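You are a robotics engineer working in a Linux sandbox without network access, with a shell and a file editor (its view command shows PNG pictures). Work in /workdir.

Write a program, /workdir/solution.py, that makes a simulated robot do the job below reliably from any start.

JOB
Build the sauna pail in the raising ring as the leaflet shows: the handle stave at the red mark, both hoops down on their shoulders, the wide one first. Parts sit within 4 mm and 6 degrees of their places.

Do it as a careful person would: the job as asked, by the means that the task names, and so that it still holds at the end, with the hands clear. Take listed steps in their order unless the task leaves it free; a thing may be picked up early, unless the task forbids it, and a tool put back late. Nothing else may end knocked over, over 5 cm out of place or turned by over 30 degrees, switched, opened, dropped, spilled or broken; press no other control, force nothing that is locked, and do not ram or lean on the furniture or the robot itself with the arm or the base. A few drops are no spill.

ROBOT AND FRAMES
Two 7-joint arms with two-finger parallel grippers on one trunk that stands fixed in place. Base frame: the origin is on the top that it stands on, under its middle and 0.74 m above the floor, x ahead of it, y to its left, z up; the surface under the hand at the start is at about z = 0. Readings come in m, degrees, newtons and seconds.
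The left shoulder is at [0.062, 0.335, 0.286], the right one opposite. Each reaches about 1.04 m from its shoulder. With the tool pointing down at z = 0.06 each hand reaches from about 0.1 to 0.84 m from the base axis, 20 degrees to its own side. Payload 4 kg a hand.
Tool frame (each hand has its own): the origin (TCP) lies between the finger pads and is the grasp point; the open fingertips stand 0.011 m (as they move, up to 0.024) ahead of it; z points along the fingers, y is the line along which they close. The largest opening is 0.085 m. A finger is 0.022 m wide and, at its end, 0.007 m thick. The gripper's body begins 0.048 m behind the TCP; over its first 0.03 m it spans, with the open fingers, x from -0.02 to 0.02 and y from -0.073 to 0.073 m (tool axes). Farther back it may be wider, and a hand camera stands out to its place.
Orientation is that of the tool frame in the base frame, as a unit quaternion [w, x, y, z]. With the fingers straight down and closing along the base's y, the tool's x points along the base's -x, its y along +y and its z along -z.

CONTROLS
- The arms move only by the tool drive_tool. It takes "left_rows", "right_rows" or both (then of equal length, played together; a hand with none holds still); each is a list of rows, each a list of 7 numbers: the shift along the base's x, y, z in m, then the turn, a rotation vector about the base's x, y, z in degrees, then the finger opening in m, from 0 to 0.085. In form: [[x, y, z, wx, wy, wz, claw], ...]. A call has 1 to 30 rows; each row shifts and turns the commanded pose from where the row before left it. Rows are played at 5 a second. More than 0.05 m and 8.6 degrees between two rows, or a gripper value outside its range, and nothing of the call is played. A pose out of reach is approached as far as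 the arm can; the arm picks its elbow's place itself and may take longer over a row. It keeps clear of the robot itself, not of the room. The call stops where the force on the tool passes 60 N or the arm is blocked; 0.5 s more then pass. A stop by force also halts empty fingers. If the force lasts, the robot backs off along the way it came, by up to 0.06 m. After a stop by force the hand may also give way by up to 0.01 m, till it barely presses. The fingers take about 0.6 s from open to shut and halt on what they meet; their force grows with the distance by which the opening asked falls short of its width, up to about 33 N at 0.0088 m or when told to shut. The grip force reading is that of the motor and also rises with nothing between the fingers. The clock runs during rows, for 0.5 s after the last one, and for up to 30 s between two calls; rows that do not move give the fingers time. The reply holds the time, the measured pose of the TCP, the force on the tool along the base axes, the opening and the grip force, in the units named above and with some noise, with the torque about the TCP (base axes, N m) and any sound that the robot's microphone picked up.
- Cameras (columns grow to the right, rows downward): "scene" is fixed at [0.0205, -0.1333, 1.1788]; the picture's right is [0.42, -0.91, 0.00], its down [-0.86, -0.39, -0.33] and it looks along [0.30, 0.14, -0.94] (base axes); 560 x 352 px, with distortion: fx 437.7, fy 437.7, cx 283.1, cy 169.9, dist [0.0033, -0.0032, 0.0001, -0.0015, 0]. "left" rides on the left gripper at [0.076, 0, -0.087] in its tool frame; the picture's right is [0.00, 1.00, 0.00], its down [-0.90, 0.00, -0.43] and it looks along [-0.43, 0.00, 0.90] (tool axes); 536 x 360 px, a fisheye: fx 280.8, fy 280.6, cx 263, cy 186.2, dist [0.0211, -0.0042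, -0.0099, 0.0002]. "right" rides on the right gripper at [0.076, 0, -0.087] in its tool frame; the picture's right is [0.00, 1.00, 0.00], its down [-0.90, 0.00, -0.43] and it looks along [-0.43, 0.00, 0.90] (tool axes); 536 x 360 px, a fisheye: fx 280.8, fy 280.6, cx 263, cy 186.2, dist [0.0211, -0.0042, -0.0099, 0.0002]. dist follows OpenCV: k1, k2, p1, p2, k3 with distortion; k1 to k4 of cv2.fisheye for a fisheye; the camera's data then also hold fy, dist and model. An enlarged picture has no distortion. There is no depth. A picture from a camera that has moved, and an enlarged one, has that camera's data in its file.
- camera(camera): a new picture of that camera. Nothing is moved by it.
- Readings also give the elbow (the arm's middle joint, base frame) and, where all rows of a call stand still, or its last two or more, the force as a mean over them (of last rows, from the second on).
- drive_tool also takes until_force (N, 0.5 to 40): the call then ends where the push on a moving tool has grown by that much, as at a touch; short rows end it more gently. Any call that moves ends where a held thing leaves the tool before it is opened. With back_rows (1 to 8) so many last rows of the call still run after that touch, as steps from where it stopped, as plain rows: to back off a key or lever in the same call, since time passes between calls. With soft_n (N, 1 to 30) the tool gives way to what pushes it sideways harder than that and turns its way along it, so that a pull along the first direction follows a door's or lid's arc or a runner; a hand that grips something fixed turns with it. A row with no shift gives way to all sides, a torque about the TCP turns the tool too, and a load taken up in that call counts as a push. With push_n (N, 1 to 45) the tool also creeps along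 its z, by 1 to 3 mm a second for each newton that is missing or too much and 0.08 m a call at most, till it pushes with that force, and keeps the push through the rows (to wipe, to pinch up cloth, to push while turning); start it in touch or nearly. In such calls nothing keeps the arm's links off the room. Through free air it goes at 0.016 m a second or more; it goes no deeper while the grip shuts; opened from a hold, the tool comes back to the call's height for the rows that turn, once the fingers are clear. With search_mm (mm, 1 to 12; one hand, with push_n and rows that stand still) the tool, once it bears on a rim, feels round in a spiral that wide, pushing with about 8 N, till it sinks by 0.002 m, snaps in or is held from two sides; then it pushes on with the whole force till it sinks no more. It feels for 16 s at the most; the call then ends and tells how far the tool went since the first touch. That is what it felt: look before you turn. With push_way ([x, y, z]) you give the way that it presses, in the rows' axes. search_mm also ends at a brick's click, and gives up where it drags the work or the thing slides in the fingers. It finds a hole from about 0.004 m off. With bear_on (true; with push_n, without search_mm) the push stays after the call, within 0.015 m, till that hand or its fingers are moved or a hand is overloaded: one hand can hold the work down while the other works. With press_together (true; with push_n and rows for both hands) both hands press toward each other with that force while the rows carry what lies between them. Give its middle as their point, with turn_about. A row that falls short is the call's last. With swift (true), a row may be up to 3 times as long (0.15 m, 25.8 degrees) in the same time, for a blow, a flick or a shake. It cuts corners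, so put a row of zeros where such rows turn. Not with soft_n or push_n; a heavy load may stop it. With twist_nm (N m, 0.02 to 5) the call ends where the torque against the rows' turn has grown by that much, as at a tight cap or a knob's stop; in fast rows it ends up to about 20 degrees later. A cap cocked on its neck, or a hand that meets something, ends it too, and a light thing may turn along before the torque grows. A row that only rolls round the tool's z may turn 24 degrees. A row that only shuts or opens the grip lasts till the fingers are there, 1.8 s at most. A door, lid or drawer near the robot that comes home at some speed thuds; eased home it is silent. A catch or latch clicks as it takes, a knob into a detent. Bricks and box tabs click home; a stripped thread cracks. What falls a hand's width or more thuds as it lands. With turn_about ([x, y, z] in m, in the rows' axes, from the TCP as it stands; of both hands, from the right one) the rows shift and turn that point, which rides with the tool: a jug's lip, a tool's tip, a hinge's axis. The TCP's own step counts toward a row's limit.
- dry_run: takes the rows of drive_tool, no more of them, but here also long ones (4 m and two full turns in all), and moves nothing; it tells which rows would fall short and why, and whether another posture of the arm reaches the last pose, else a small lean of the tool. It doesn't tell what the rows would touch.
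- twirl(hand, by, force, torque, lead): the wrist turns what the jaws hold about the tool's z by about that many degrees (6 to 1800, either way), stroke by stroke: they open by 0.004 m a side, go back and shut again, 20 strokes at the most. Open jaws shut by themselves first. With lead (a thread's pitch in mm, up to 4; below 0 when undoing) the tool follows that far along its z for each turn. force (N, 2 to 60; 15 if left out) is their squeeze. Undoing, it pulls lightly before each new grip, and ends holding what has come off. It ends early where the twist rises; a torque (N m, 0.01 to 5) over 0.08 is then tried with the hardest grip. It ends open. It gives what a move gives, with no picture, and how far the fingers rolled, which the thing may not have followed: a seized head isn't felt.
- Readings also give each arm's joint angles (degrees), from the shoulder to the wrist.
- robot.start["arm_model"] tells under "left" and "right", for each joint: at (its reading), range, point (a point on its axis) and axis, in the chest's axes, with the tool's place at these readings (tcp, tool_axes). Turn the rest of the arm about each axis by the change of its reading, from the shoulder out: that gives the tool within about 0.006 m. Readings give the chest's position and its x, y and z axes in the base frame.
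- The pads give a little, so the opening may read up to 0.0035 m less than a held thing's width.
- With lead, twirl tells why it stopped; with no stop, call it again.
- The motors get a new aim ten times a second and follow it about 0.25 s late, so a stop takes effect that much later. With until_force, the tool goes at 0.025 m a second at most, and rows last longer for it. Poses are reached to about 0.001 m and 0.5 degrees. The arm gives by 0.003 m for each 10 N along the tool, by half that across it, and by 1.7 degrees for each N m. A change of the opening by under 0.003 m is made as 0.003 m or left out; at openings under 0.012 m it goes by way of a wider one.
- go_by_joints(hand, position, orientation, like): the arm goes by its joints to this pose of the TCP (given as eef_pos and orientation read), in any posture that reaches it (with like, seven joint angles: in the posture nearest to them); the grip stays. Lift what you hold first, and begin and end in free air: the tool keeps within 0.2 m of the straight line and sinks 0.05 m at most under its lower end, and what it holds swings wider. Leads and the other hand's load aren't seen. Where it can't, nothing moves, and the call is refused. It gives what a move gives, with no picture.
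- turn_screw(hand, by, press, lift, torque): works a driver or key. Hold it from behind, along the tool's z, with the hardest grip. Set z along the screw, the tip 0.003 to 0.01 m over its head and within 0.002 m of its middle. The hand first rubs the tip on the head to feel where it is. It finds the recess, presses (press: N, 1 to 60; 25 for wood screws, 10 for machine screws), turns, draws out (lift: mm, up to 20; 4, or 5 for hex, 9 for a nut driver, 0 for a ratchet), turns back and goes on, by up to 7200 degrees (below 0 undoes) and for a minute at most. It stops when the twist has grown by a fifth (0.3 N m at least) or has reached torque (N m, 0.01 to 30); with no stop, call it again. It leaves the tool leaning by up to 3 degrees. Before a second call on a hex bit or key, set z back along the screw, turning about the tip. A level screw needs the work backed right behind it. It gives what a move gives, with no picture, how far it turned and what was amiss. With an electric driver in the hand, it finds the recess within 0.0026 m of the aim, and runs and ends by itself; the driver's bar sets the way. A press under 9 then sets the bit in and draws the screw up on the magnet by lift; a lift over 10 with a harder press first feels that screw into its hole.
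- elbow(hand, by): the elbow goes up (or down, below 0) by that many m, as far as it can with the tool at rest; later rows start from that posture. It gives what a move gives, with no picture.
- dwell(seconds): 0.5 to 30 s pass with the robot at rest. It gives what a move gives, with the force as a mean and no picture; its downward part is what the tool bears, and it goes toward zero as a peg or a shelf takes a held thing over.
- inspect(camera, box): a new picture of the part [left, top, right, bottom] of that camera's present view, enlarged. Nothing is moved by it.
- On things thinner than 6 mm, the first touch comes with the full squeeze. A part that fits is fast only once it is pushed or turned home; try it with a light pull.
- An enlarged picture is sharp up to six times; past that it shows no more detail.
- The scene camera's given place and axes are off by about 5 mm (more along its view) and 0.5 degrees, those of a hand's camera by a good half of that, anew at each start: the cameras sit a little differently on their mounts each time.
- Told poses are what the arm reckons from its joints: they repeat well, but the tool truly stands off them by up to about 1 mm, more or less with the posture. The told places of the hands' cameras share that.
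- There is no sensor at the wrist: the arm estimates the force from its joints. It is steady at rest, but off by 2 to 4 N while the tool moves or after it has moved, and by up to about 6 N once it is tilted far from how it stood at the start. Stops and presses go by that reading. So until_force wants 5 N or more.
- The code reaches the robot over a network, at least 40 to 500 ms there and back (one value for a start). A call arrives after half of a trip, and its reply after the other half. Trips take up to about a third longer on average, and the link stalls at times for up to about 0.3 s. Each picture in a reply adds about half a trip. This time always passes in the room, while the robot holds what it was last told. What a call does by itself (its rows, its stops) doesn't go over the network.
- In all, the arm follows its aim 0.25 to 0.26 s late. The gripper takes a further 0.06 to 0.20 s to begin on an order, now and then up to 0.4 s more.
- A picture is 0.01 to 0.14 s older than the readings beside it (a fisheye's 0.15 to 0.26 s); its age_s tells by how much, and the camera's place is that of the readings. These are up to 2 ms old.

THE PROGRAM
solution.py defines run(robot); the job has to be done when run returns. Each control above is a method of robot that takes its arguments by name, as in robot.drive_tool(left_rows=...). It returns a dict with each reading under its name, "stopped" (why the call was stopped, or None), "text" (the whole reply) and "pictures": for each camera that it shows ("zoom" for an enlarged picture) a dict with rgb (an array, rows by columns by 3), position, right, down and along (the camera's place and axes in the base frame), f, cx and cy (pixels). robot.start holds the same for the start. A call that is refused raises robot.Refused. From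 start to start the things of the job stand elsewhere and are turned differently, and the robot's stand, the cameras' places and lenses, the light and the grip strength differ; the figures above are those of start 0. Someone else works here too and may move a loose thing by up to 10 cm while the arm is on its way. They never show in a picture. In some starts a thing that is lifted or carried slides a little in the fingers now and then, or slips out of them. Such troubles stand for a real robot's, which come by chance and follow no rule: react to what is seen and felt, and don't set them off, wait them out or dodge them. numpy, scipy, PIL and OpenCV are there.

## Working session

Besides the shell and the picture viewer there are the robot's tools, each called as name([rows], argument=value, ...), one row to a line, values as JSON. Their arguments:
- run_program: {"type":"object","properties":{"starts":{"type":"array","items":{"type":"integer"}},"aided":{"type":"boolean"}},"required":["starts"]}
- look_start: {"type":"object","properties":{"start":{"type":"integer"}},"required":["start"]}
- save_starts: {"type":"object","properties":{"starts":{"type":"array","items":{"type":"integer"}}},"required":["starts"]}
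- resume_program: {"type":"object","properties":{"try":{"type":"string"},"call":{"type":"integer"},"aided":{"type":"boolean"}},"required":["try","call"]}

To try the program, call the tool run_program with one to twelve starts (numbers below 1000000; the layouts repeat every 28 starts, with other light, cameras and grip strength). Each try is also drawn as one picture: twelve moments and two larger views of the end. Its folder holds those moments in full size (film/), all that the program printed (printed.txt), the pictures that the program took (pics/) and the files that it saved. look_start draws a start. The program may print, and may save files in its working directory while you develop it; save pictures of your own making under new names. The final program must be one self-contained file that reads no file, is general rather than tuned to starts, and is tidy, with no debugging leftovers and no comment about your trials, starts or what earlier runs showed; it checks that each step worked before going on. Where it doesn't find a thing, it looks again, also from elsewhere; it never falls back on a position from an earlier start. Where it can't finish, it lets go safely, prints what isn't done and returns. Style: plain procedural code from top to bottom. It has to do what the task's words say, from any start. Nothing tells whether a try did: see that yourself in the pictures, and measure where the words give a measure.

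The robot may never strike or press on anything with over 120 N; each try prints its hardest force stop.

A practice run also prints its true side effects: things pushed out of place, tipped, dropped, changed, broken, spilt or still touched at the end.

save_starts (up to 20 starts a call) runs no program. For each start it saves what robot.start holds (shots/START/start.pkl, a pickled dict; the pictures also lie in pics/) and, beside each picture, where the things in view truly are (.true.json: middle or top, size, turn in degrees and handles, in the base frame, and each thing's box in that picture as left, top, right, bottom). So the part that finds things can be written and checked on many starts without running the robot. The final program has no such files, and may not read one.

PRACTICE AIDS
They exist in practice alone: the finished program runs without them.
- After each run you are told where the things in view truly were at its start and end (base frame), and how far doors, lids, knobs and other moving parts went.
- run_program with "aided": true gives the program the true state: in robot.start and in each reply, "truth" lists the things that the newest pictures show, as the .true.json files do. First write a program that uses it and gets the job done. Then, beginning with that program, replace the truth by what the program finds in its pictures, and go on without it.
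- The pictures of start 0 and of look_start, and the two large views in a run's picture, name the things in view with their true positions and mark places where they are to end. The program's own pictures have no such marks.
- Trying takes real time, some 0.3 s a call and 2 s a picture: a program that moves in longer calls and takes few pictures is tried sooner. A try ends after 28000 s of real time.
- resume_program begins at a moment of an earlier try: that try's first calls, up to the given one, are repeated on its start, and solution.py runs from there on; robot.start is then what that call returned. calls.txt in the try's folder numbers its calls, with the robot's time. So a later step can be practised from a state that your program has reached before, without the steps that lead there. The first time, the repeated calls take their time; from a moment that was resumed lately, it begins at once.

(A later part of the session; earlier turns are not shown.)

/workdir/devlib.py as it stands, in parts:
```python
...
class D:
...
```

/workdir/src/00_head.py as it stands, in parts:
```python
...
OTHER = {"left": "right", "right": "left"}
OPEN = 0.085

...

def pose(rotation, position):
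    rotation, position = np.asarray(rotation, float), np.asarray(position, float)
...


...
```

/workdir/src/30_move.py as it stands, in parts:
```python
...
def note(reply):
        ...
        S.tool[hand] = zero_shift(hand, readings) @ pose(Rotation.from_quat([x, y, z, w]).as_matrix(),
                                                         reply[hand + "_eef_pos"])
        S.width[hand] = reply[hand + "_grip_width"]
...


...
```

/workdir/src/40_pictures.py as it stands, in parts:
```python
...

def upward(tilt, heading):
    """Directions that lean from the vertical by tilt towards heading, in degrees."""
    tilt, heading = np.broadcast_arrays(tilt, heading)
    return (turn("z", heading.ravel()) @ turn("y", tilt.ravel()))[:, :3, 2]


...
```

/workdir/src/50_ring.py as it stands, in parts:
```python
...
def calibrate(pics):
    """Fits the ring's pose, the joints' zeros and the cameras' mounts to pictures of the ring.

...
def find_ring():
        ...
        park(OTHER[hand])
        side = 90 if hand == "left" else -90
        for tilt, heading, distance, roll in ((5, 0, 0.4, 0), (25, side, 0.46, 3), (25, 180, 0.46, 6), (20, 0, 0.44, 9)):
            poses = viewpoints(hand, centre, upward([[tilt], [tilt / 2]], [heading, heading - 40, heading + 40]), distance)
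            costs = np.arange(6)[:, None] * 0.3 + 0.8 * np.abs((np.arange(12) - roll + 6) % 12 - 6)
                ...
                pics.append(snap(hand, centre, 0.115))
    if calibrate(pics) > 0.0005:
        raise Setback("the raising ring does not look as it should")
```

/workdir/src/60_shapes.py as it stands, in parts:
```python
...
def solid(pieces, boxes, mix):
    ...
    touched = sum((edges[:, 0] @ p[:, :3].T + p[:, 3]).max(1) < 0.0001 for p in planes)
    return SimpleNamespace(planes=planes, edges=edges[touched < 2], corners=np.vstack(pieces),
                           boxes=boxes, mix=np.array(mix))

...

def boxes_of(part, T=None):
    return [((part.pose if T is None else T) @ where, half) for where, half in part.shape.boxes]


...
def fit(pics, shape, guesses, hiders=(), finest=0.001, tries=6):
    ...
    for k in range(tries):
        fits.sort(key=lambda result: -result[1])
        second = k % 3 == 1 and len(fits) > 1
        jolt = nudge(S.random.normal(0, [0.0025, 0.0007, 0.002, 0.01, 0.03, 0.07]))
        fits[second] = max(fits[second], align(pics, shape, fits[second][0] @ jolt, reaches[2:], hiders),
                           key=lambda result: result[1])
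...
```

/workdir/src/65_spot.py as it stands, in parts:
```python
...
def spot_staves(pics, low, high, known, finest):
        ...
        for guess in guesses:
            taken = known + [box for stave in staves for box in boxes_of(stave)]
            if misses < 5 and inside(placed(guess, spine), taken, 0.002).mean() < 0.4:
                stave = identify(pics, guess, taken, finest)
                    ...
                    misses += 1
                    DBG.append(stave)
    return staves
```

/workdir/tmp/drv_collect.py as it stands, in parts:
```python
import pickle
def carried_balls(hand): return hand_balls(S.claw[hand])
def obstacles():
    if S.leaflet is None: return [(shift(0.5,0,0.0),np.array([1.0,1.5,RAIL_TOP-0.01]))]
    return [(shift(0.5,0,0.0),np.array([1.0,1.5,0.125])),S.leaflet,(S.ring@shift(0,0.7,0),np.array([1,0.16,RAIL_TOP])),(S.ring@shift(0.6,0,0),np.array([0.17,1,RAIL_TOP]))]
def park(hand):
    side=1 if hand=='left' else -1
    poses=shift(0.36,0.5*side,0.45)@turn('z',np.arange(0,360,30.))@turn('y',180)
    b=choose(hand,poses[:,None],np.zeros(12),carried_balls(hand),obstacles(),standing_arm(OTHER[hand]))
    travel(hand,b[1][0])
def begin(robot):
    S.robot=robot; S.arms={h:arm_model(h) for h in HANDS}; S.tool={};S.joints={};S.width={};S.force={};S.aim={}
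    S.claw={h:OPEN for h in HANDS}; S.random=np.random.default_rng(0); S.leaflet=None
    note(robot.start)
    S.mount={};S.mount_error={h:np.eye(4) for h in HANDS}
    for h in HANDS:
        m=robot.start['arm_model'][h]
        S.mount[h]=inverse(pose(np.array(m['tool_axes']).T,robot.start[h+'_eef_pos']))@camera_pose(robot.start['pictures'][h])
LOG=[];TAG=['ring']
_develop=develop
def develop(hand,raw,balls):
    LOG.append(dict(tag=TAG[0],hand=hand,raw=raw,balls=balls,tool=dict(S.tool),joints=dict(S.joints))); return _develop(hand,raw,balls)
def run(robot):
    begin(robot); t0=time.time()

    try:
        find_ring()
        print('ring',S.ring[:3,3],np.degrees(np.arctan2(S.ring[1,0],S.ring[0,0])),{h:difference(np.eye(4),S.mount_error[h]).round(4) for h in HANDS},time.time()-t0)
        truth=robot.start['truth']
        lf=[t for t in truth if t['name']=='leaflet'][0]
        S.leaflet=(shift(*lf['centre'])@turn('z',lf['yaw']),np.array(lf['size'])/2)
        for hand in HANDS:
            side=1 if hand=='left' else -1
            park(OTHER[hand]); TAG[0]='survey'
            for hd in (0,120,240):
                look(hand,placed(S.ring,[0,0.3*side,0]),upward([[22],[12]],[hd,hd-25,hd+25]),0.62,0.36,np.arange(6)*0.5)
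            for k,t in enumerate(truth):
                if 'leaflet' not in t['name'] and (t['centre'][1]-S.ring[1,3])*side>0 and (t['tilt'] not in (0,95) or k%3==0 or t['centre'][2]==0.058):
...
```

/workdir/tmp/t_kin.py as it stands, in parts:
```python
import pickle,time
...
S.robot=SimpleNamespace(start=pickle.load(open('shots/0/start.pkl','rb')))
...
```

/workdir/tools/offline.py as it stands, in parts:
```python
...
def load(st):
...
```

View /workdir/tmp/a.png

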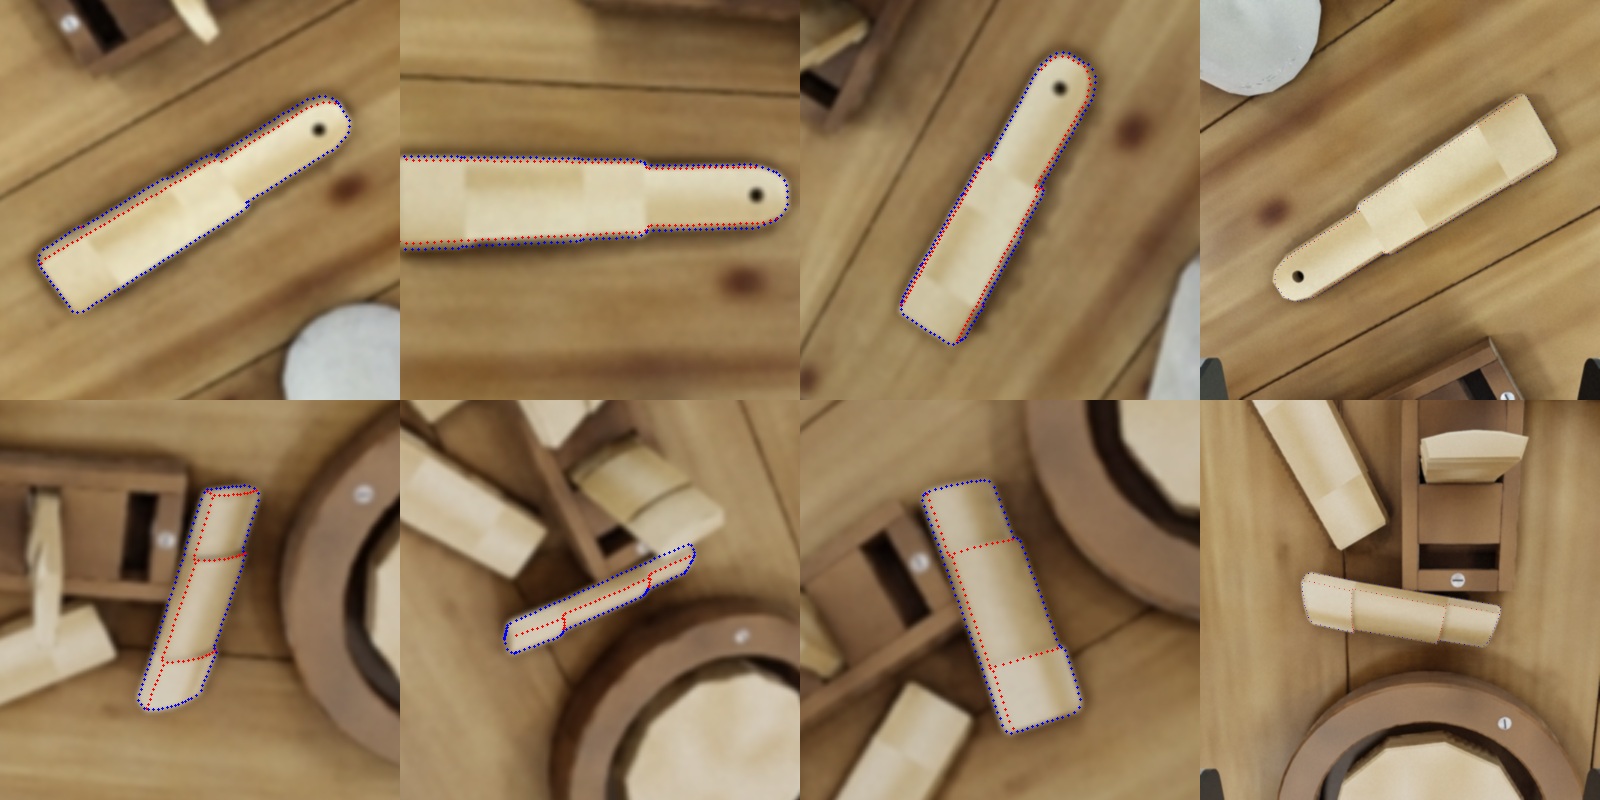

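```bash
cd /workdir && python3 - <<'E'
s=open('src/60_shapes.py').read()
s=s.replace('''    return SimpleNamespace(planes=planes, edges=edges[touched < 2], corners=np.vstack(pieces),
                           boxes=boxes, mix=np.array(mix))''','''    centres = [placed(T, combinations(*[np.linspace(-h, h, int(h / 0.007 + 1.5)) for h in np.maximum(half - 0.005, 0)]).T)
               for T, half in boxes]
    return SimpleNamespace(planes=planes, edges=edges[touched < 2], corners=np.vstack(pieces), boxes=boxes,
                           balls=np.insert(np.vstack(centres), 3, 0.006, axis=1), mix=np.array(mix))''')
s=s.replace('''def boxes_of(part, T=None):
    return [((part.pose if T is None else T) @ where, half) for where, half in part.shape.boxes]
''','''def boxes_of(parts):
    return [(part.pose @ where, half) for part in parts for where, half in part.shape.boxes]
''')
s=s.replace('''        fits.sort(key=lambda result: -result[1])
''','''        fits.sort(key=lambda result: -result[1])
        if fits[0][1] < 0.2:
            break
''')
open('src/60_shapes.py','w').write(s)
s=open('src/00_head.py').read()
s=s.replace('''def pose(rotation''','''def combinations(*choices):
    """Every combination of the choices, as one row for each of them."""
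    return np.array(np.meshgrid(*choices, indexing="ij"), float).reshape(len(choices), -1)


def pose(rotation''')
open('src/00_head.py','w').write(s)
s=open('src/65_spot.py').read()
s=s.replace("taken = known + [box for stave in staves for box in boxes_of(stave)]","taken = known + boxes_of(staves)").replace("                    DBG.append(stave)\n","")
s=s.replace("misses < 5","misses < 4")
s+='''

def spot_hoops(pics, low, high):
    """Finds the hoops that are not yet on the pail; a ring that suits both goes to the better fit."""
    covers, found = boxes_of(S.loose + S.seated) + S.leaflet, []
    for hoop in S.hoops[S.hoops_on:]:
        hoop.pose = None
        found += [(*align(pics, hoop.shape, guess, (0.005, 0.003, 0.002), covers, LEVEL), hoop)
                  for guess in hoop_guesses(pics, hoop.shape, low, high)[:4]]
    taken = [S.ring]
    for T, share, hoop in sorted(found, key=lambda result: -result[1]):
        if share > 0.2 and hoop.pose is None and all(apart(T, other)[0] > 0.05 for other in taken):
            hoop.pose = T
            taken.append(T)


def survey():
    """Looks over each half of the table from three sides and notes all that is on it."""
    pics, centre = {}, S.ring[:2, 3]
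    for hand in HANDS:
        park(OTHER[hand])
        middle, first = placed(S.ring, [0, 0.3 * SIDE[hand], 0]), 50 * S.surveys
        views = [look(hand, middle, upward([[22], [12]], side + np.array([0, -25, 25])), 0.62, 0.36, np.arange(6) / 2)
                 for side in (first, first + 120, first + 240)]
        pics[hand] = [pic for pic in views if pic]
    everything = pics["left"] + pics["right"]
    S.surveys += 1
    if S.surveys == 1 and calibrate(S.ring_pics + everything) > 0.0007:
        raise Setback("the cameras do not agree on where the ring is")
    S.leaflet = spot_leaflet(everything, centre - [0, 0.45], centre + [0.45, 0.45]) or S.leaflet
    S.loose = []
    for hand, slots in zip(HANDS, (6, 5)):
        low = np.array([-0.04, centre[1] - 0.32 + 0.29 * SIDE[hand]])
        high = np.array([centre[0] + 0.4, low[1] + 0.64])
        S.loose += spot_staves(pics[hand], low, high, not_staves() + boxes_of(S.loose), 0.002)
        if hand not in S.racks:
            rack, covers = rack_shape(slots), boxes_of(S.loose)
            for guess in rack_guesses(pics[hand], rack, low, high, covers)[:1]:
                S.racks[hand] = SimpleNamespace(
                    shape=rack, pose=align(pics[hand], rack, guess, (0.004, 0.003, 0.002), covers, LEVEL)[0])
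    spot_hoops(everything, np.array([0, centre[1] - 0.62]), centre + [0.43, 0.62])


def close_views(hand, target, points, hiders, radius=0.14):
    """Two pictures of the points from directions well apart, hidden as little as can be."""
    directions = upward([[12], [22], [32]], np.arange(0.0, 360.0, 30.0))
    costs = np.array([4 * behind(target + 0.34 * way, points, hiders).mean() for way in directions])
    costs, pics = costs + np.repeat([0.2, 0, 0.3], 12), []
    for _ in range(4):
        pic = look(hand, target, directions, 0.34, radius, costs)
        if pic is None:
            break
        if in_view(pic, points).mean() > 0.6:
            pics.append(pic)
        if len(pics) == 2:
            return pics
        costs = costs + np.maximum(0, 35 - np.degrees(np.arccos(np.minimum(1, directions @ unit(pic.eye[:3, 3] - target))))) / 5
    raise Setback(f"the {hand} camera gets no clear view of {np.round(target, 2)}")


def study(hand, stave):
    """Measures a stave and its neighbours from close by; returns the pictures."""
    park(OTHER[hand])
    points = placed(stave.pose, stave.shape.balls[:, :3])
    middle, others = points.mean(0), [other for other in S.loose if other is not stave]
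    pics = close_views(hand, middle, points, not_staves() + boxes_of(others))
    for one in [stave] + [other for other in others if np.linalg.norm(other.pose[:3, 3] - middle) < 0.12]:
        hiders = not_staves() + boxes_of([other for other in S.loose if other is not one])
        seen = identify(pics, one.pose, hiders, 0.001)
        if seen.share > 0.35:
            vars(one).update(vars(seen))
        elif one is stave:
            raise Setback("a stave is not where it was seen")
    S.loose += spot_staves(pics, middle[:2] - 0.09, middle[:2] + 0.09, not_staves() + boxes_of(S.loose), 0.001)
    return pics
'''
open('src/65_spot.py','w').write(s)
s=open('src/50_ring.py').read()
s=s.replace('''    if calibrate(pics) > 0.0005:
        raise Setback("the raising ring does not look as it should")
''','''    if calibrate(pics) > 0.0007:
        raise Setback("the raising ring does not look as it should")
    S.ring_pics = pics
''').replace("side = 90 if hand == \"left\" else -90\n        ","").replace("(25, side, 0.46, 3)","(25, 90 * SIDE[hand], 0.46, 3)").replace("tilt, heading, distance, roll","tilt, side, distance, roll").replace("[heading, heading - 40, heading + 40]","[side, side - 40, side + 40]")
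s=s.replace("(20, 0, 0.44, 9))","(20, 0, 0.44, 9), (20, 0, 0.33, 4))")
open('src/50_ring.py','w').write(s)
s=open('src/40_pictures.py').read()
s=s.replace('''def upward(tilt, heading):
    """Directions that lean from the vertical by tilt towards heading, in degrees."""
    tilt, heading = np.broadcast_arrays(tilt, heading)
    return (turn("z", heading.ravel())''','''def upward(tilt, side):
    """Directions that lean from the vertical by tilt towards a side, in degrees."""
    tilt, side = np.broadcast_arrays(tilt, side)
    return (turn("z", side.ravel())''')
open('src/40_pictures.py','w').write(s)
s=open('src/00_head.py').read()
s=s.replace('OPEN = 0.085','SIDE = {"left": 1, "right": -1}\nOPEN = 0.085')
open('src/00_head.py','w').write(s)
s=open('src/20_collide.py').read()
s+='''def carried_balls(hand):
    """The gripper and what it holds, in the tool frame."""
    balls, part = hand_balls(S.width[hand]), S.held[hand]
    return balls if part is None else np.vstack([balls, moved_balls(part.grip, part.shape.balls)])


def railings():
    """The railings, their post and the next bench, which bound the work place round the ring."""
    return [(S.ring @ shift(x, y), np.array(half)) for x, y, half in (
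        (0, 0.8, (1, 0.195, RAIL_TOP)), (0.63, 0, (0.2, 1, RAIL_TOP)), (0.57, 0.72, (0.12, 0.12, 2)),
        (0, -0.9, (1, 0.2, RAIL_TOP)))]


def obstacles():
    """What an arm must pass over on its way: a layer as high as a stave, and all that is higher."""
    if not S.leaflet:
        return [(shift(0.5), np.array([1.0, 1.5, RAIL_TOP - 0.01]))]
    return [(shift(0.5), np.array([1.0, 1.5, 0.125]))] + railings() + S.leaflet + boxes_of(S.seated[:1])


def not_staves():
    """Boxes in which no loose stave can be: the leaflet, the pail and the arms' feet."""
    feet = [(shift(*arm.points[0, :2], 0.15), np.array([0.045, 0.045, 0.15])) for arm in S.arms.values()]
    return S.leaflet + boxes_of(S.seated) + feet


def clutter(*ignored):
    """Boxes of all that is on and round the table, but for the ignored parts."""
    ring = [(S.ring @ turn("z", angle), np.array([RING_OUTER - 0.001, 0.021, RING_TOP]))
            for angle in np.arange(0, 180, 22.5)]
    parts = [part for part in S.loose + S.seated + S.hoops + list(S.racks.values())
             if part.pose is not None and not any(part is one for one in (*ignored, *S.held.values()))]
    return ring + railings() + S.leaflet + boxes_of(parts)


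'''
open('src/20_collide.py','w').write(s)
s=open('src/30_move.py').read()
s+='''def park(hand):
    """Takes an arm up and out to its own side."""
    if hand not in S.parked:
        poses = shift(0.36, 0.5 * SIDE[hand], 0.45) @ turn("z", np.arange(0.0, 360.0, 30.0)) @ turn("y", 180)
        S.parked[hand] = choose(hand, poses[:, None], np.zeros(12), hand_balls(OPEN), [], mast_balls())[1][0]
    if np.abs(S.joints[hand] - S.parked[hand]).max() > 10:
        travel(hand, S.parked[hand])


def parked_arm(hand):
    return np.concatenate(whole_arm(hand, S.parked[hand][None], hand_balls(OPEN)), 1)[0]


def feel_to(hand, goal, force=15):
    """Moves the tool gently to where nothing should be in its way."""
    stopped = drive(hand, goal, 0.005, until_force=force)
    if stopped:
        raise Setback(f"the {hand} hand met something on its way: {stopped}")


'''
open('src/30_move.py','w').write(s)
E
cat > src/70_take.py <<'E'
# ---------------------------------------------------------------- taking and holding parts
# A hold is a tool pose in a part's frame; a part's grip is the inverse: its pose in the tool frame.

PINCH_OPENING = 0.026


def top_holds(shape):
    """Holds that pinch a stave's top between its faces, upright or tilted towards an edge."""
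    tilt, flip = combinations([0, 11, -11, 17, -17], [90, -90])
    middle = shift(z=shape.corners[:, 2].max() - 0.011)
    return middle @ turn("x", 180 + tilt) @ turn("z", flip) @ shift(z=0.012 - finger_reach(0.01)), np.abs(tilt) / 40


def side_holds(stave):
    """Holds across a stave, with their openings and costs; its top is left free if it can be."""
    top = stave.shape.corners[:, 2].max()
    along, roll, pitch, flip, gap, bite = combinations(
        np.arange(-0.048, top - 0.005, 0.008), [r + d for r in (0, 90, 180, 270) for d in (-24, -12, 0, 12, 24)],
        [45, 60, 75, 90, 105, 120, 135], [0, 180], [0.009, 0.005, 0.002], [0.008, 0.003])
    holds = shift(z=along) @ turn("z", roll) @ turn("y", pitch) @ turn("z", flip)
    ways = stave.pose[2, :3] @ holds[:, :3, :3]
    broad = np.interp(along, [-0.017, -0.016, 0.037, 0.038, 0.068, 0.069], [0.043, 0.0415, 0.0405, 0.039, 0.038, 0.032])
    width = np.hypot(broad * np.cos(np.radians(roll)), 0.013 * np.sin(np.radians(roll)))
    floor = 0.0012 + 0.011 * np.abs(ways[:, 0]) + (width / 2 + 0.007) * np.abs(ways[:, 1])
    bite = np.minimum(bite, ((stave.pose @ holds)[:, 2, 3] - floor) / np.maximum(-ways[:, 2], 0.1))
    costs = (2.5 * (1 + ways[:, 2]) + np.abs((roll + 45) % 90 - 45) / 15 + np.abs(along + 0.07 - top) * 25
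             + 0.5 * np.maximum(0, 0.005 - bite) / 0.002 + 0.001 / gap + 3 * (along > top - 0.048))
    keep = (ways[:, 2] < -0.55) & (bite > -0.002)
    holds = holds @ shift(z=bite - finger_reach(width))
    return holds[keep], (width + 2 * gap)[keep].round(3), costs[keep]


def ways_down(tools, opening_height):
    """For tool poses: the poses to hover at, to come down to, and to close at (n, 3, 4, 4)."""
    near = tools @ shift(z=-0.035)
    return np.stack([shift(z=np.maximum(opening_height - near[:, 2, 3], 0.03)) @ near, near, tools], 1)


def tool_gaps(tools, openings, boxes):
    """Clearance of the open gripper from the boxes at tool poses and on its way to them."""
    gaps = np.ones(len(tools))
    for opening in np.unique(openings):
        for back, up in ((0, 0), (0.015, 0), (0.035, 0), (0.035, 0.035), (0.035, 0.07), (0, 0.04)):
            some = (openings == opening) & (gaps > -0.002)
            if some.any():
                balls = moved_balls(shift(z=up) @ tools[some] @ shift(z=-back), hand_balls(opening))
                gaps[some] = np.minimum(gaps[some], box_gap(balls, boxes))
                gaps[some] = np.minimum(gaps[some], np.where((balls[:, :, 2] - balls[:, :, 3]).min(1) < -0.001, -1, 1))
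    return gaps


def plan_take(part, hand, holds, openings, costs, least_gap):
    """The cheapest of the holds that this hand can get to with that much room, or None."""
    tools = part.pose @ holds
    gaps = tool_gaps(tools, openings, clutter(part))
    own = tool_gaps(holds, openings, part.shape.boxes) if False else 1
    costs = costs + 200 * np.maximum(0, 0.006 - gaps) + S.random.normal(0, 0.05 + 0.1 * min(S.setbacks, 5), len(costs))
    order = [k for k in np.argsort(costs) if gaps[k] > least_gap]
    for some in (order[:40], order[40::len(order) // 150 + 1]):
        best = choose(hand, ways_down(tools[some], 0.175), costs[some], hand_balls(0.06), clutter(),
                      parked_arm(OTHER[hand]), 0.1)
        if best:
            k = some[best[0]]
            return SimpleNamespace(hand=hand, hold=holds[k], opening=openings[k], posture=best[1][0], cost=best[2])
    return None


def covers(part):
    """The loose parts that lie over this one."""
    lifted = moved_balls(shift(z=np.arange(0.008, 0.06, 0.008)) @ part.pose, part.shape.balls - [0, 0, 0, 0.003])
    return [other for other in S.loose + S.hoops[S.hoops_on:] if other is not part and other.pose is not None
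            and box_gap(lifted, boxes_of([other])).min() < 0]


def take(part, plan, pics):
    """Takes a part as planned, after a last look from just above it, and lifts it."""
    hand = plan.hand
    park(OTHER[hand])
    travel(hand, plan.posture)
    set_fingers(hand, plan.opening)
    pic = snap(hand, placed(part.pose, part.shape.balls[:, :3]).mean(0), 0.11)
    hiders = boxes_of([other for other in S.loose + S.seated if other is not part])
    T, _ = align(pics + [pic], part.shape, part.pose, (0.002, 0.0015, 0.001), hiders)
    if align([pic], part.shape, T, (0.002, 0.0015), hiders, (0.001,) * 3 + (0.02,) * 3)[1] < 0.3:
        raise Setback("a part was moved while the hand came for it")
    tool = shift(*(T[:2, 3] - part.pose[:2, 3])) @ part.pose @ plan.hold
    part.pose = T
    for goal in ways_down(tool[None], 0.175)[0, 1:]:
        feel_to(hand, goal)
    set_fingers(hand, 0.0)
    part.grip, S.held[hand] = inverse(S.tool[hand]) @ part.pose, part
    S.loose = [other for other in S.loose if other is not part]
    lowest = placed(part.pose, part.shape.corners)[:, 2].min()
    feel_to(hand, shift(z=0.035) @ S.tool[hand], 25)
    if drive(hand, shift(z=0.115 - lowest) @ S.tool[hand]):
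        raise Setback(f"the {hand} hand was stopped while lifting")


def check_grip(hand, pics, turned=False):
    """Measures how the hand holds its part, which may have slid between the fingers."""
    part = S.held[hand]
    expected = S.tool[hand] @ part.grip
    T, share = fit(pics, part.shape, expected @ TURNED_OVER[:4 if turned else 1], tries=4)
    if share < 0.5:
        slides = nudge(S.random.normal(0, [0.007, 0.001, 0.007, 0.03, 0.2, 0.15], (16, 6)))
        T, share = fit(pics, part.shape, [T, *(S.tool[hand] @ slides @ part.grip)])
    if share < 0.33:
        raise Setback(f"the {hand} hand does not hold its part as it should")
    part.grip = inverse(S.tool[hand]) @ T
    return apart(T, expected)


def held_middle(hand):
    part = S.held[hand]
    return placed(S.tool[hand] @ part.grip, part.shape.balls[:, :3]).mean(0)


def let_go(hand, opening, back=0.04):
    """Opens the fingers and draws them off."""
    set_fingers(hand, min(opening, OPEN))
    S.held[hand] = None
    feel_to(hand, S.tool[hand] @ shift(z=-back), 20)


def rise(hand):
    """Lifts the hand and its load straight up out of the layer in which the parts stand."""
    balls = moved_balls(S.tool[hand], carried_balls(hand))
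    lowest = (balls[:, 2] - balls[:, 3]).min()
    if lowest < 0.14:
        drive(hand, shift(z=0.15 - lowest) @ S.tool[hand], 0.005, until_force=30)


def put_down(hand):
    """Sets the held part down on a free patch of the table."""
    part, hold = S.held[hand], inverse(S.held[hand].grip)
    rests = np.array([inverse(SEATED) @ SEATED, turn("x", 180), turn("y", 90), turn("y", -90), turn("x", 90), turn("x", -90)])
    rests[0] = turn("y", -LEAN * (part.shape in (S.plain, S.handle)))
    rest = min(rests, key=lambda T: (T @ hold)[2, 2])
    tips = moved_balls(rest @ hold, carried_balls(hand))
    rest = shift(z=-min(placed(rest, part.shape.corners)[:, 2].min(), (tips[:, 2] - 0.6 * tips[:, 3]).min())) @ rest
    x, y, angle = combinations(np.arange(-0.16, 0.33, 0.03), np.arange(-0.52, 0.53, 0.04), np.arange(0, 360, 30))
    places = S.ring @ shift(x, y) @ turn("z", angle) @ rest
    room = box_gap(moved_balls(places, part.shape.balls), clutter())
    keep = np.flatnonzero((room > 0.012) & (places[:, 0, 3] > 0.14))
    opening = min(S.width[hand] + 0.018, OPEN)
    keep = keep[tool_gaps(places[keep] @ hold, np.full(len(keep), opening), clutter()) > 0.008]
    costs = 60 * np.maximum(0, 0.035 - room) + 2 * np.linalg.norm(places[:, :2, 3] - S.tool[hand][:2, 3], axis=1)
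    keep = keep[np.argsort(costs[keep])[:300]]
    tools = places[keep] @ hold
    best = choose(hand, np.stack([shift(z=0.15) @ tools, tools], 1), costs[keep], carried_balls(hand), clutter(),
                  standing_arm(OTHER[hand]), 0.1)
    if best is None:
        raise Setback("no free patch to put a part down on")
    travel(hand, best[1][0])
    drive(hand, tools[best[0]], 0.005, until_force=7)
    part.pose = S.tool[hand] @ part.grip
    let_go(hand, opening)
    rise(hand)


E
cat > src/75_seat.py <<'E'
# ---------------------------------------------------------------- standing the staves in the ring

def way_in(slot):
    """A stave's poses over and outside of its place, beside its neighbours, between them, and home."""
    steps = shift([0.03, 0.014, -0.0003, -0.0003], 0, GROOVE_FLOOR + np.array([0.14, 0.033, 0.03, 0]))
    return S.ring @ turn("z", slot * SECTOR) @ steps @ SEATED


def plan_seat(hand, hold, start=None):
    """The postures in which this hand, with this hold, stands a stave in the next place, or None."""
    tools = way_in(len(S.seated)) @ hold
    along = np.array([tools[0] + share * (tools[1] - tools[0]) for share in (0, 0.3, 0.6)] + list(tools[1:]))
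    gap = min(box_gap(moved_balls(along, hand_balls(0.011)), clutter()).min(),
              tool_gaps(tools[3:], np.array([PINCH_OPENING]), clutter())[0])
    if gap < 0.0:
        return None
    return choose(hand, tools[None], [200 * max(0, 0.004 - gap)], hand_balls(PINCH_OPENING), clutter(),
                  parked_arm(OTHER[hand]), 0.1, start)


def seating_holds(hand, shape):
    """The top holds with which this hand can stand a stave in the next place, and their costs."""
    holds, costs = top_holds(shape)
    plans = [plan_seat(hand, hold, S.parked[hand]) for hold in holds]
    costs = costs + [plan[2] if plan else np.inf for plan in plans]
    return holds[np.isfinite(costs)], costs[np.isfinite(costs)]


def plan_stave(stave, hands, least_gap):
    """How to take a stave: by its top if it stands and can go straight in, else across it."""
    plans = []
    if stave.pose[2, 2] > 0.9:
        for hand in hands:
            holds, costs = seating_holds(hand, stave.shape)
            plans.append(plan_take(stave, hand, holds, np.full(len(holds), PINCH_OPENING), costs, least_gap))
    direct = any(plans)
    if not direct:
        plans = [plan_take(stave, hand, *side_holds(stave), least_gap) for hand in hands]
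    plan = min(filter(None, plans), key=lambda plan: plan.cost, default=None)
    if plan:
        plan.direct = direct
    return plan


def plan_handover(giver, taker):
    """The taker's hold and both arms' postures for passing the stave over free table, or None."""
    stave = S.held[giver]
    given = inverse(stave.grip)
    holds, costs = seating_holds(taker, stave.shape)
    giving = moved_balls(given, hand_balls(S.width[giver] + 0.016))
    gaps = np.min([ball_gap(moved_balls(holds @ shift(z=-back), hand_balls(0.036)), giving) for back in (0, 0.03)], 0)
    costs = costs + 100 * np.maximum(0, 0.012 - gaps)
    for k in [k for k in np.argsort(costs) if gaps[k] > 0.003][:4]:
        spots = S.random.uniform([0.25, -0.35, 0.2], [0.48, 0.35, 0.3], (20000, 3))
        places = pose(Rotation.random(len(spots), S.random).as_matrix(), spots)
        gives, takes = places @ given, places @ holds[k]
        keep = ((gives[:, 2, 2] < -0.3) & (takes[:, 2, 2] < -0.3) & (np.abs(spots[:, 1] - S.ring[1, 3]) > 0.17)
                & ((takes - gives)[:, 1, 2] * SIDE[giver] > 0.5))
        gives, takes = gives[keep][:300], takes[keep][:300]
        total = 3 * gives[:, 2, 3]
        for hand, tools in ((giver, gives), (taker, takes)):
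            index, joints, strain = postures(hand, tools)
            least = np.full(len(tools), np.inf)
            np.minimum.at(least, index, strain + effort(S.joints[hand], joints))
            total = total + least
        for n in np.argsort(total)[:20]:
            give = choose(giver, (gives[n] @ shift(z=[-0.07, 0]))[None], [0], carried_balls(giver), obstacles(),
                          standing_arm(taker))
            if give:
                other = np.concatenate(whole_arm(giver, give[1][1:], hand_balls(S.width[giver])), 1)[0]
                receive = choose(taker, (takes[n] @ shift(z=[-0.08, 0]))[None], [0], hand_balls(0.036), obstacles(),
                                 other[other[:, 3] > 0.021])
                if receive:
                    return holds[k], give[1][1], receive[1][0]
    return None


def hand_over(giver):
    """Passes the stave to the other hand, which takes it by its top; returns whether it could."""
    taker, stave = OTHER[giver], S.held[giver]
    for _ in range(3):
        park(taker)
        plan = plan_handover(giver, taker) if len(seating_holds(taker, stave.shape)[0]) else None
        if plan is None:
            return False
        hold, giving, taking = plan
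        travel(giver, giving)
        set_fingers(taker, 0.036)
        travel(taker, taking)
        distance, angle = check_grip(giver, [snap(hand, held_middle(giver), 0.1) for hand in HANDS], True)
        if distance < 0.01 and angle < 10:
            break
    else:
        return False
    goal = S.tool[giver] @ stave.grip @ hold
    feel_to(taker, goal @ shift(z=-0.04))
    feel_to(taker, goal, 10)
    set_fingers(taker, 0.0)
    if not 0.004 < S.width[taker] < 0.016:
        let_go(taker, 0.036, 0.08)
        raise Setback(f"the {taker} hand did not get hold of the stave's top")
    stave.grip, S.held[taker] = inverse(S.tool[taker]) @ S.tool[giver] @ stave.grip, stave
    let_go(giver, S.width[giver] + 0.02, 0.07)
    return True


def watch(hand):
    """Pictures of the held part from the hand's own camera and, face on, from the other hand's."""
    target, face = held_middle(hand), S.tool[hand][:3, 1]
    directions = upward([[40], [52], [64]], np.arange(0.0, 360.0, 20.0))
    eyes = target + 0.3 * directions
    body = moved_balls(S.tool[hand], hand_balls(S.width[hand]))
    sight = np.insert(np.linspace(target + 0.04 * directions, eyes, 12, axis=1), 3, 0.0, axis=2)
    costs = 3 * (1 - np.abs(directions @ face)) + 100 * np.maximum(0, 0.015 - ball_gap(sight, body))
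    side_view = look(OTHER[hand], target, directions, 0.3, 0.13, costs)
    return [snap(hand, target, 0.1)] + [side_view] * (side_view is not None)


def seat(hand):
    """Stands the held stave in the next place of the ring and checks that it stands there."""
    stave, way = S.held[hand], way_in(len(S.seated))
    for attempt in range(3):
        plan = plan_seat(hand, inverse(stave.grip))
        if plan is None:
            raise Setback("the stave cannot go in as it is held")
        if attempt == 0:
            park(OTHER[hand])
            travel(hand, plan[1][0])
        check_grip(hand, watch(hand))
        tools = way @ inverse(stave.grip)
        for goal in (tools[1], tools[2], shift(z=-0.002) @ tools[3]):
            if drive(hand, goal, 0.004, until_force=10):
                break
        short = (S.tool[hand] @ stave.grip)[2, 3] - way[3, 2, 3]
        if short < 0.002:
            break
        for goal in tools[2::-1]:
            if goal[2, 3] > S.tool[hand][2, 3] - 0.004:
                feel_to(hand, goal, 25)
    else:
        raise Setback("the stave does not go down into the groove")
    let_go(hand, PINCH_OPENING)
    drive(hand, shift(z=0.05) @ S.tool[hand])
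    stave.pose = way[3]
    pics = [snap(side, stave.pose[:3, 3], 0.12) for side in HANDS]
    if not stands(stave, len(S.seated), pics):
        raise Setback("the stave does not stand in its place")
    S.seated.append(stave)


def stands(stave, slot, pics):
    """Whether the pictures show the stave upright in that place."""
    place = way_in(slot)[3]
    others = boxes_of([other for other in S.seated if other is not stave])
    T, share = fit(pics, stave.shape, [place], others + [(S.ring, np.array([0.09, 0.09, RING_TOP]))], tries=2)
    distance, angle = apart(T, place)
    return share > 0.3 and distance < 0.0035 and angle < 5


def in_the_way(slot):
    """The loose staves that lie where the next stave has to come down."""
    way = way_in(slot)
    balls = moved_balls(np.linspace(way[1:], way[0], 6).reshape(-1, 4, 4), S.plain.balls)
    return [stave for stave in S.loose if box_gap(balls, boxes_of([stave])).min() < 0.004]


def next_stave():
    """Picks the stave to take next, with a plan: what is in the way first, then from the ring out."""
    wanted = [stave for stave in S.loose if S.seated or stave.shape is S.handle]
    if not wanted:
        raise Setback("no stave for the next place is to be seen")
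    wanted = in_the_way(len(S.seated)) or sorted(wanted, key=lambda stave: (
        min(apart(stave.pose, S.ring)[0], 0.2) - 0.03 * (stave.pose[2, 2] > 0.9)))
    near = sorted([stave for stave in S.loose if apart(stave.pose, wanted[0].pose)[0] < 0.16],
                  key=lambda stave: apart(stave.pose, wanted[0].pose)[0])
    for staves, least_gap in ((wanted, 0.003), (wanted, 0.0005), (near, 0.0005)):
        for stave in staves:
            plan = None if covers(stave) else plan_stave(stave, HANDS, least_gap)
            if plan:
                return stave, plan
    raise Setback("no stave can be taken as they lie")


def add_stave():
    """Stands one more stave in the ring, or else moves one out of the way."""
    stave, plan = next_stave()
    pics = study(plan.hand, stave)
    plan = None if covers(stave) else plan_stave(stave, [plan.hand], 0.0)
    if plan is None:
        return
    hand = plan.hand
    take(stave, plan, pics)
    if S.width[hand] < 0.004:
        raise Setback(f"the {hand} hand came up empty")
    check_grip(hand, [snap(hand, held_middle(hand), 0.1)])
    fits = (stave.shape is S.handle) == (not S.seated) and not in_the_way(len(S.seated))
    if fits and plan.direct:
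        seat(hand)
    elif fits and hand_over(hand):
        seat(OTHER[hand])
    else:
        put_down(hand)
        S.loose.append(stave)


E
cat > src/90_run.py <<'E'
# ---------------------------------------------------------------- the job

def begin(robot):
    S.robot, S.random = robot, np.random.default_rng(0)
    S.arms = {hand: arm_model(hand) for hand in HANDS}
    S.zeros = {hand: np.zeros(7) for hand in HANDS}
    S.mount_error = {hand: np.eye(4) for hand in HANDS}
    S.claw, S.held = dict.fromkeys(HANDS, OPEN), dict.fromkeys(HANDS)
    S.tool, S.joints, S.width, S.force, S.parked, S.racks = {}, {}, {}, {}, {}, {}
    note(robot.start)
    S.mount = {hand: inverse(pose(np.transpose(robot.start["arm_model"][hand]["tool_axes"]), robot.start[hand + "_eef_pos"]))
               @ camera_pose(robot.start["pictures"][hand]) for hand in HANDS}
    S.plain, S.handle = stave_shape(False), stave_shape(True)
    S.hoops = [SimpleNamespace(shape=hoop_shape(*size), pose=None) for size in ((0.0772, 0.022), (0.0721, 0.014))]
    S.loose, S.seated, S.leaflet = [], [], []
    S.hoops_on = S.surveys = S.setbacks = 0


def free_hands():
    """Gets both hands up and empty, setting down what they hold."""
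    for hand in HANDS:
        if S.held[hand] is None and S.width[hand] < 0.02:
            set_fingers(hand, PINCH_OPENING)
        rise(hand)
    for hand in HANDS:
        if S.held[hand] is not None:
            if S.width[hand] < 0.003 and S.held[hand].shape in (S.plain, S.handle):
                S.held[hand] = None
            else:
                park(OTHER[hand])
                put_down(hand)


def run(robot):
    begin(robot)
    find_ring()
    survey()
    build()


def build():
    while len(S.seated) < STAVES and S.setbacks < 4:
        try:
            add_stave()
        except Setback as setback:
            print("Setback:", setback)
            S.setbacks += 1
            free_hands()
            survey()
E
sed -i '/own = tool_gaps/d' src/70_take.py
cat > tmp/t_plan.py <<'E'
exec(open('tools/offline.py').read())
def setup(st):
    P,truth=load(st); keep=dict(ring=S.ring,zeros=S.zeros,mount_error=S.mount_error)
    begin(S.robot); vars(S).update(keep)
    c=f'data/{st}.world'
    for h in HANDS:
        poses=shift(0.36,0.5*SIDE[h],0.45)@turn("z",np.arange(0.0,360.0,30.0))@turn("y",180)
        S.parked[h]=choose(h,poses[:,None],np.zeros(12),hand_balls(OPEN),[],mast_balls())[1][0]; S.joints[h]=S.parked[h]
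    if os.path.exists(c):
        W=pickle.load(open(c,'rb')); vars(S).update(W)
    else:
        it=iter(P['survey']); g=globals(); old=g['look'],g['park']; g['look']=lambda *a:next(it); g['park']=lambda h:None; S.surveys=1
        survey(); g['look'],g['park']=old
        pickle.dump({k:getattr(S,k) for k in 'loose hoops racks leaflet plain handle'.split()},open(c,'wb'))
    return P,truth
if __name__=='__main__' and len(sys.argv)>1:
  for st in STARTS[int(sys.argv[1])::2]:
    P,truth=setup(st); C=np.array([t['centre'] for t in truth[:11]])
    print(st,len(S.loose),[None if h.pose is None else (h.pose[:2,3]-truth[11+k]['centre'][:2]).round(3) for k,h in enumerate(S.hoops)])
    for it in range(14):
        if len(S.seated)==11 or not S.loose: break
        t0=time.time()
        try: stave,plan=next_stave()
        except Setback as e: print('  ',e,[s.pose[:3,3].round(2) for s in S.loose]); break
        t1=time.time(); k=np.linalg.norm(C-stave.pose[:3,3],axis=1).argmin(); h=plan.hand; T=stave.pose@plan.hold
        gap=tool_gaps(T[None],np.array([plan.opening]),clutter(stave))[0]
        S.loose=[s for s in S.loose if s is not stave]; stave.grip=inverse(plan.hold); S.held[h]=stave; S.width[h]=0.04; S.joints[h]=plan.posture
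        ok=(stave.shape is S.handle)==(not S.seated) and not in_the_way(len(S.seated))
        ho=ok and (plan.direct or plan_handover(h,OTHER[h]) is not None)
        print('   slot',len(S.seated),'#%d'%k,h[0],'direct' if plan.direct else 's=%.3f'%placed(plan.hold,[0,0,0.02])[2],'tilt %.0f gap %.1f cost %.1f'%(np.degrees(np.arccos(-T[2,2])),min(gap,0.02)*1000,plan.cost),'OK' if ho else 'ASIDE' if not ok else 'NO HANDOVER','%.1f+%.1fs'%(t1-t0,time.time()-t1))
        S.held[h]=None; S.joints[h]=S.parked[h]
        if ho or ok: stave.pose=way_in(len(S.seated))[3]; S.seated.append(stave)
E
export OMP_NUM_THREADS=1; (python3 tmp/t_plan.py 0 > tmp/o0 2>&1 & python3 tmp/t_plan.py 1 > tmp/o1 2>&1; wait); cat tmp/o0 tmp/o1 | sed 's/array//g'
```

```text
0 10 [([0.002, 0.   ]), ([ 0.001, -0.001])]
   no stave for the next place is to be seen [([0.34, 0.25, 0.06]), ([0.34, 0.3 , 0.06]), ([0.34, 0.2 , 0.06]), ([0.42, 0.08, 0.01]), ([0.45, 0.13, 0.01]), ([ 0.34, -0.3 ,  0.06]), ([ 0.43, -0.22,  0.01]), ([ 0.38, -0.5 ,  0.01]), ([ 0.43, -0.38,  0.02]), ([ 0.42, -0.35,  0.01])]
cal 2 0.37 [0.3199 0.1401] 0.08 2.1
2 11 [([0., 0.]), ([-0.001, -0.001])]
   slot 0 #0 l s=0.056 tilt 3 gap 17.5 cost 2.1 OK 0.5+0.4s
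   slot 1 #5 r direct tilt 11 gap 20.0 cost 3.0 OK 0.5+0.0s
   slot 2 #2 l direct tilt 11 gap 20.0 cost 1.7 OK 0.7+0.0s
   slot 3 #4 r s=0.048 tilt 3 gap 11.6 cost 7.0 OK 0.3+0.4s
   slot 4 #7 r s=-0.024 tilt 16 gap 4.1 cost 3.1 OK 1.2+0.9s
   slot 5 #1 l s=-0.010 tilt 7 gap 9.3 cost 1.3 NO HANDOVER 1.6+2.3s
   slot 6 #3 l s=-0.016 tilt 14 gap 7.4 cost 3.8 OK 0.5+0.4s
   slot 7 #10 l s=-0.008 tilt 3 gap 20.0 cost 2.1 OK 0.4+0.4s
   slot 8 #9 l s=-0.016 tilt 4 gap 20.0 cost 2.0 OK 0.5+0.5s
   slot 9 #8 r s=-0.018 tilt 10 gap 8.2 cost 1.4 NO HANDOVER 1.6+2.4s
   slot 10 #6 r s=-0.008 tilt 6 gap 20.0 cost 1.9 OK 0.7+0.3s
cal 5 0.34 [ 0.2705 -0.1099] 0.0 2.1
5 11 [([0.001, 0.   ]), ([-0.001,  0.   ])]
   slot 0 #0 l s=0.064 tilt 2 gap 20.0 cost 2.8 OK 0.6+0.3s
   slot 1 #5 r s=-0.019 tilt 1 gap 10.8 cost 1.2 NO HANDOVER 1.9+0.2s
   slot 2 #8 r direct tilt 11 gap 20.0 cost 2.4 OK 0.6+0.0s
   slot 3 #6 r s=-0.016 tilt 5 gap 20.0 cost 2.2 OK 0.9+0.4s
   slot 4 #7 l s=-0.016 tilt 10 gap 5.5 cost 2.8 OK 2.4+0.4s
   slot 5 #2 r s=-0.040 tilt 1 gap 5.4 cost 2.5 OK 0.6+0.4s
   slot 6 #4 r s=-0.016 tilt 4 gap 17.1 cost 1.9 OK 0.7+0.4s
   slot 7 #1 r s=-0.016 tilt 1 gap 20.0 cost 1.9 OK 0.2+0.4s
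   slot 8 #3 r s=-0.010 tilt 2 gap 20.0 cost 1.5 NO HANDOVER 1.6+2.1s
   slot 9 #10 r s=-0.016 tilt 6 gap 20.0 cost 1.8 OK 0.7+0.4s
   no stave can be taken as they lie [([ 0.23, -0.43,  0.01])]
cal 9 0.39 [ 0.3196 -0.0606] -0.03 1.8
9 11 [([ 0.001, -0.   ]), ([-0.002, -0.001])]
   slot 0 #0 r s=0.056 tilt 6 gap 20.0 cost 3.5 OK 0.5+0.3s
   slot 1 #5 l s=0.048 tilt 2 gap 4.6 cost 6.8 OK 0.3+0.2s
   slot 2 #3 l direct tilt 3 gap 20.0 cost 2.0 OK 0.6+0.0s
   slot 3 #1 l direct tilt 11 gap 20.0 cost 1.8 OK 0.8+0.0s
   slot 4 #4 l direct tilt 4 gap 20.0 cost 1.7 OK 0.8+0.0s
   slot 5 #8 r direct tilt 12 gap 20.0 cost 2.8 OK 0.8+0.0s
   slot 6 #6 l s=-0.016 tilt 6 gap 20.0 cost 1.6 OK 1.2+0.4s
   slot 7 #2 l s=0.000 tilt 2 gap 4.8 cost 2.3 OK 0.4+0.4s
   slot 8 #9 r s=-0.032 tilt 14 gap 5.7 cost 3.6 OK 0.6+0.4s
   slot 9 #7 l s=-0.016 tilt 1 gap 7.2 cost 2.2 OK 0.9+0.4s
   slot 10 #10 r s=-0.016 tilt 3 gap 20.0 cost 2.9 OK 0.4+0.2s
cal 12 0.32 [0.3207 0.1404] 0.05 2.0
12 10 [([-0.,  0.]), ([-0.,  0.])]
   slot 0 #0 l s=0.072 tilt 2 gap 8.8 cost 2.6 OK 0.5+0.3s
   slot 1 #6 r s=-0.008 tilt 3 gap 5.8 cost 1.9 OK 0.5+0.2s
   slot 2 #4 l direct tilt 11 gap 20.0 cost 2.5 OK 0.7+0.0s
   slot 3 #3 r s=-0.016 tilt 1 gap 20.0 cost 2.4 OK 0.7+0.4s
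   slot 4 #5 l s=-0.016 tilt 4 gap 20.0 cost 2.0 OK 1.1+0.4s
   slot 5 #2 l s=-0.007 tilt 30 gap 20.0 cost 4.8 NO HANDOVER 0.8+0.4s
   slot 6 #1 l s=-0.018 tilt 11 gap 15.6 cost 1.6 NO HANDOVER 1.3+2.2s
   slot 7 #8 l s=-0.016 tilt 4 gap 20.0 cost 2.2 OK 0.4+0.4s
   slot 8 #10 l s=-0.016 tilt 1 gap 20.0 cost 2.3 OK 0.4+0.4s
   slot 9 #7 l s=-0.018 tilt 9 gap 12.3 cost 1.6 OK 2.0+0.4s
cal 1 0.38 [0.2199 0.1898] -0.04 2.1
1 11 [([ 0., -0.]), ([-0.   , -0.002])]
   slot 0 #0 l s=0.056 tilt 5 gap 9.4 cost 1.9 OK 0.8+0.3s
   slot 1 #5 l s=-0.008 tilt 2 gap 10.2 cost 1.8 OK 1.1+0.2s
   slot 2 #2 l direct tilt 12 gap 11.5 cost 3.6 OK 0.7+0.0s
   slot 3 #1 l direct tilt 17 gap 20.0 cost 3.3 OK 0.8+0.0s
   slot 4 #10 r s=-0.011 tilt 44 gap 6.6 cost 2.9 NO HANDOVER 1.9+0.1s
   slot 5 #9 r direct tilt 17 gap 20.0 cost 2.3 OK 0.9+0.0s
   slot 6 #7 r s=-0.048 tilt 5 gap 3.0 cost 3.2 OK 1.0+0.3s
   slot 7 #6 l s=-0.032 tilt 10 gap 3.1 cost 4.8 OK 0.4+0.5s
   slot 8 #3 l s=-0.004 tilt 42 gap 20.0 cost 2.0 OK 2.0+0.4s
   slot 9 #4 r s=-0.020 tilt 26 gap 5.9 cost 2.7 NO HANDOVER 2.6+0.3s
   slot 10 #8 r s=-0.008 tilt 5 gap 14.2 cost 1.7 OK 0.9+0.2s
4 11 [([-0.001,  0.   ]), ([-0.002,  0.001])]
   slot 0 #0 l s=0.072 tilt 3 gap 6.5 cost 3.1 OK 0.5+0.4s
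   slot 1 #5 r s=-0.048 tilt 23 gap 4.7 cost 4.5 OK 1.0+0.3s
   slot 2 #4 l direct tilt 12 gap 20.0 cost 1.7 OK 0.8+0.0s
   slot 3 #7 r direct tilt 3 gap 13.4 cost 2.0 OK 0.9+0.0s
   slot 4 #8 r direct tilt 3 gap 20.0 cost 1.9 OK 0.9+0.0s
   slot 5 #6 l s=-0.016 tilt 5 gap 20.0 cost 1.6 OK 0.8+0.4s
   slot 6 #3 r s=0.000 tilt 17 gap 6.4 cost 3.4 OK 0.5+0.4s
   slot 7 #1 l s=-0.048 tilt 14 gap 3.1 cost 4.8 OK 0.2+0.5s
   slot 8 #2 l s=-0.002 tilt 16 gap 7.2 cost 1.4 NO HANDOVER 2.0+2.3s
   slot 9 #9 l s=-0.016 tilt 3 gap 20.0 cost 1.7 OK 0.5+0.4s
   slot 10 #10 r s=-0.016 tilt 6 gap 20.0 cost 2.4 OK 0.5+0.3s
cal 7 0.31 [ 0.3195 -0.0608] -0.04 2.1
7 11 [([ 0.   , -0.001]), ([-0.002, -0.002])]
   slot 0 #0 l s=0.016 tilt 2 gap 3.8 cost 4.9 OK 0.4+0.3s
   slot 1 #5 l s=-0.016 tilt 6 gap 16.6 cost 2.1 OK 0.7+0.2s
   slot 2 #3 l direct tilt 11 gap 20.0 cost 1.8 OK 0.6+0.0s
   slot 3 #8 r direct tilt 12 gap 13.9 cost 2.0 OK 0.8+0.0s
   slot 4 #7 r direct tilt 12 gap 20.0 cost 2.1 OK 0.8+0.0s
   slot 5 #6 r s=-0.016 tilt 4 gap 6.4 cost 1.7 OK 0.8+0.4s
   slot 6 #1 l s=-0.027 tilt 30 gap 8.1 cost 1.8 OK 1.8+0.4s
   slot 7 #2 r s=0.008 tilt 5 gap 5.3 cost 3.5 OK 0.3+0.4s
   slot 8 #4 l s=-0.048 tilt 14 gap 3.8 cost 4.1 OK 0.3+0.4s
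   slot 9 #9 l s=-0.008 tilt 16 gap 4.4 cost 4.1 OK 0.3+0.4s
   slot 10 #10 r s=-0.008 tilt 9 gap 20.0 cost 3.8 OK 0.5+0.2s
cal 10 0.36 [0.3207 0.0397] 0.04 1.9
10 11 [([-0.002, -0.001]), ([-0.001, -0.001])]
   slot 0 #0 r s=0.048 tilt 10 gap 20.0 cost 5.0 OK 1.0+0.3s
   slot 1 #1 l direct tilt 12 gap 12.6 cost 3.7 OK 0.4+0.0s
   slot 2 #2 l direct tilt 11 gap 20.0 cost 2.0 OK 0.7+0.0s
   slot 3 #3 r s=-0.026 tilt 1 gap 6.8 cost 2.3 ASIDE 1.7+0.0s
   slot 3 #4 r s=-0.034 tilt 3 gap 4.6 cost 2.9 OK 1.4+0.4s
   slot 4 #8 r direct tilt 12 gap 13.5 cost 2.2 OK 0.8+0.0s
   slot 5 #9 r direct tilt 12 gap 20.0 cost 2.0 OK 0.8+0.0s
   slot 6 #5 r s=-0.016 tilt 1 gap 20.0 cost 1.7 OK 0.6+0.4s
   slot 7 #10 l s=-0.016 tilt 4 gap 20.0 cost 2.7 OK 0.6+0.4s
   slot 8 #6 r s=-0.016 tilt 4 gap 20.0 cost 1.6 OK 0.9+0.4s
   slot 9 #7 l s=0.008 tilt 1 gap 3.8 cost 3.3 OK 0.6+0.4s
cal 13 0.33 [0.2195 0.1896] -0.11 1.8
13 11 [([-0.001, -0.001]), ([-0.002, -0.001])]
   slot 0 #0 l s=0.079 tilt 15 gap 6.0 cost 1.5 OK 2.3+0.3s
   slot 1 #2 l s=-0.012 tilt 42 gap 19.9 cost 2.0 NO HANDOVER 1.7+0.2s
   slot 2 #8 r direct tilt 3 gap 20.0 cost 2.5 OK 0.7+0.0s
   slot 3 #6 r s=-0.008 tilt 4 gap 11.6 cost 1.8 OK 0.9+0.3s
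   slot 4 #3 l s=-0.004 tilt 42 gap 20.0 cost 1.8 OK 2.1+0.4s
   slot 5 #1 l s=-0.034 tilt 28 gap 20.0 cost 4.0 OK 0.8+0.4s
   slot 6 #4 l s=-0.030 tilt 31 gap 20.0 cost 5.1 OK 1.2+0.4s
   slot 7 #7 l s=0.009 tilt 19 gap 20.0 cost 5.1 OK 2.4+0.4s
   slot 8 #9 l s=-0.008 tilt 8 gap 4.0 cost 4.1 OK 0.6+0.4s
   slot 9 #10 l s=-0.040 tilt 1 gap 7.1 cost 2.5 OK 0.8+0.4s
   no stave can be taken as they lie [([0.21, 0.32, 0.01])]
```

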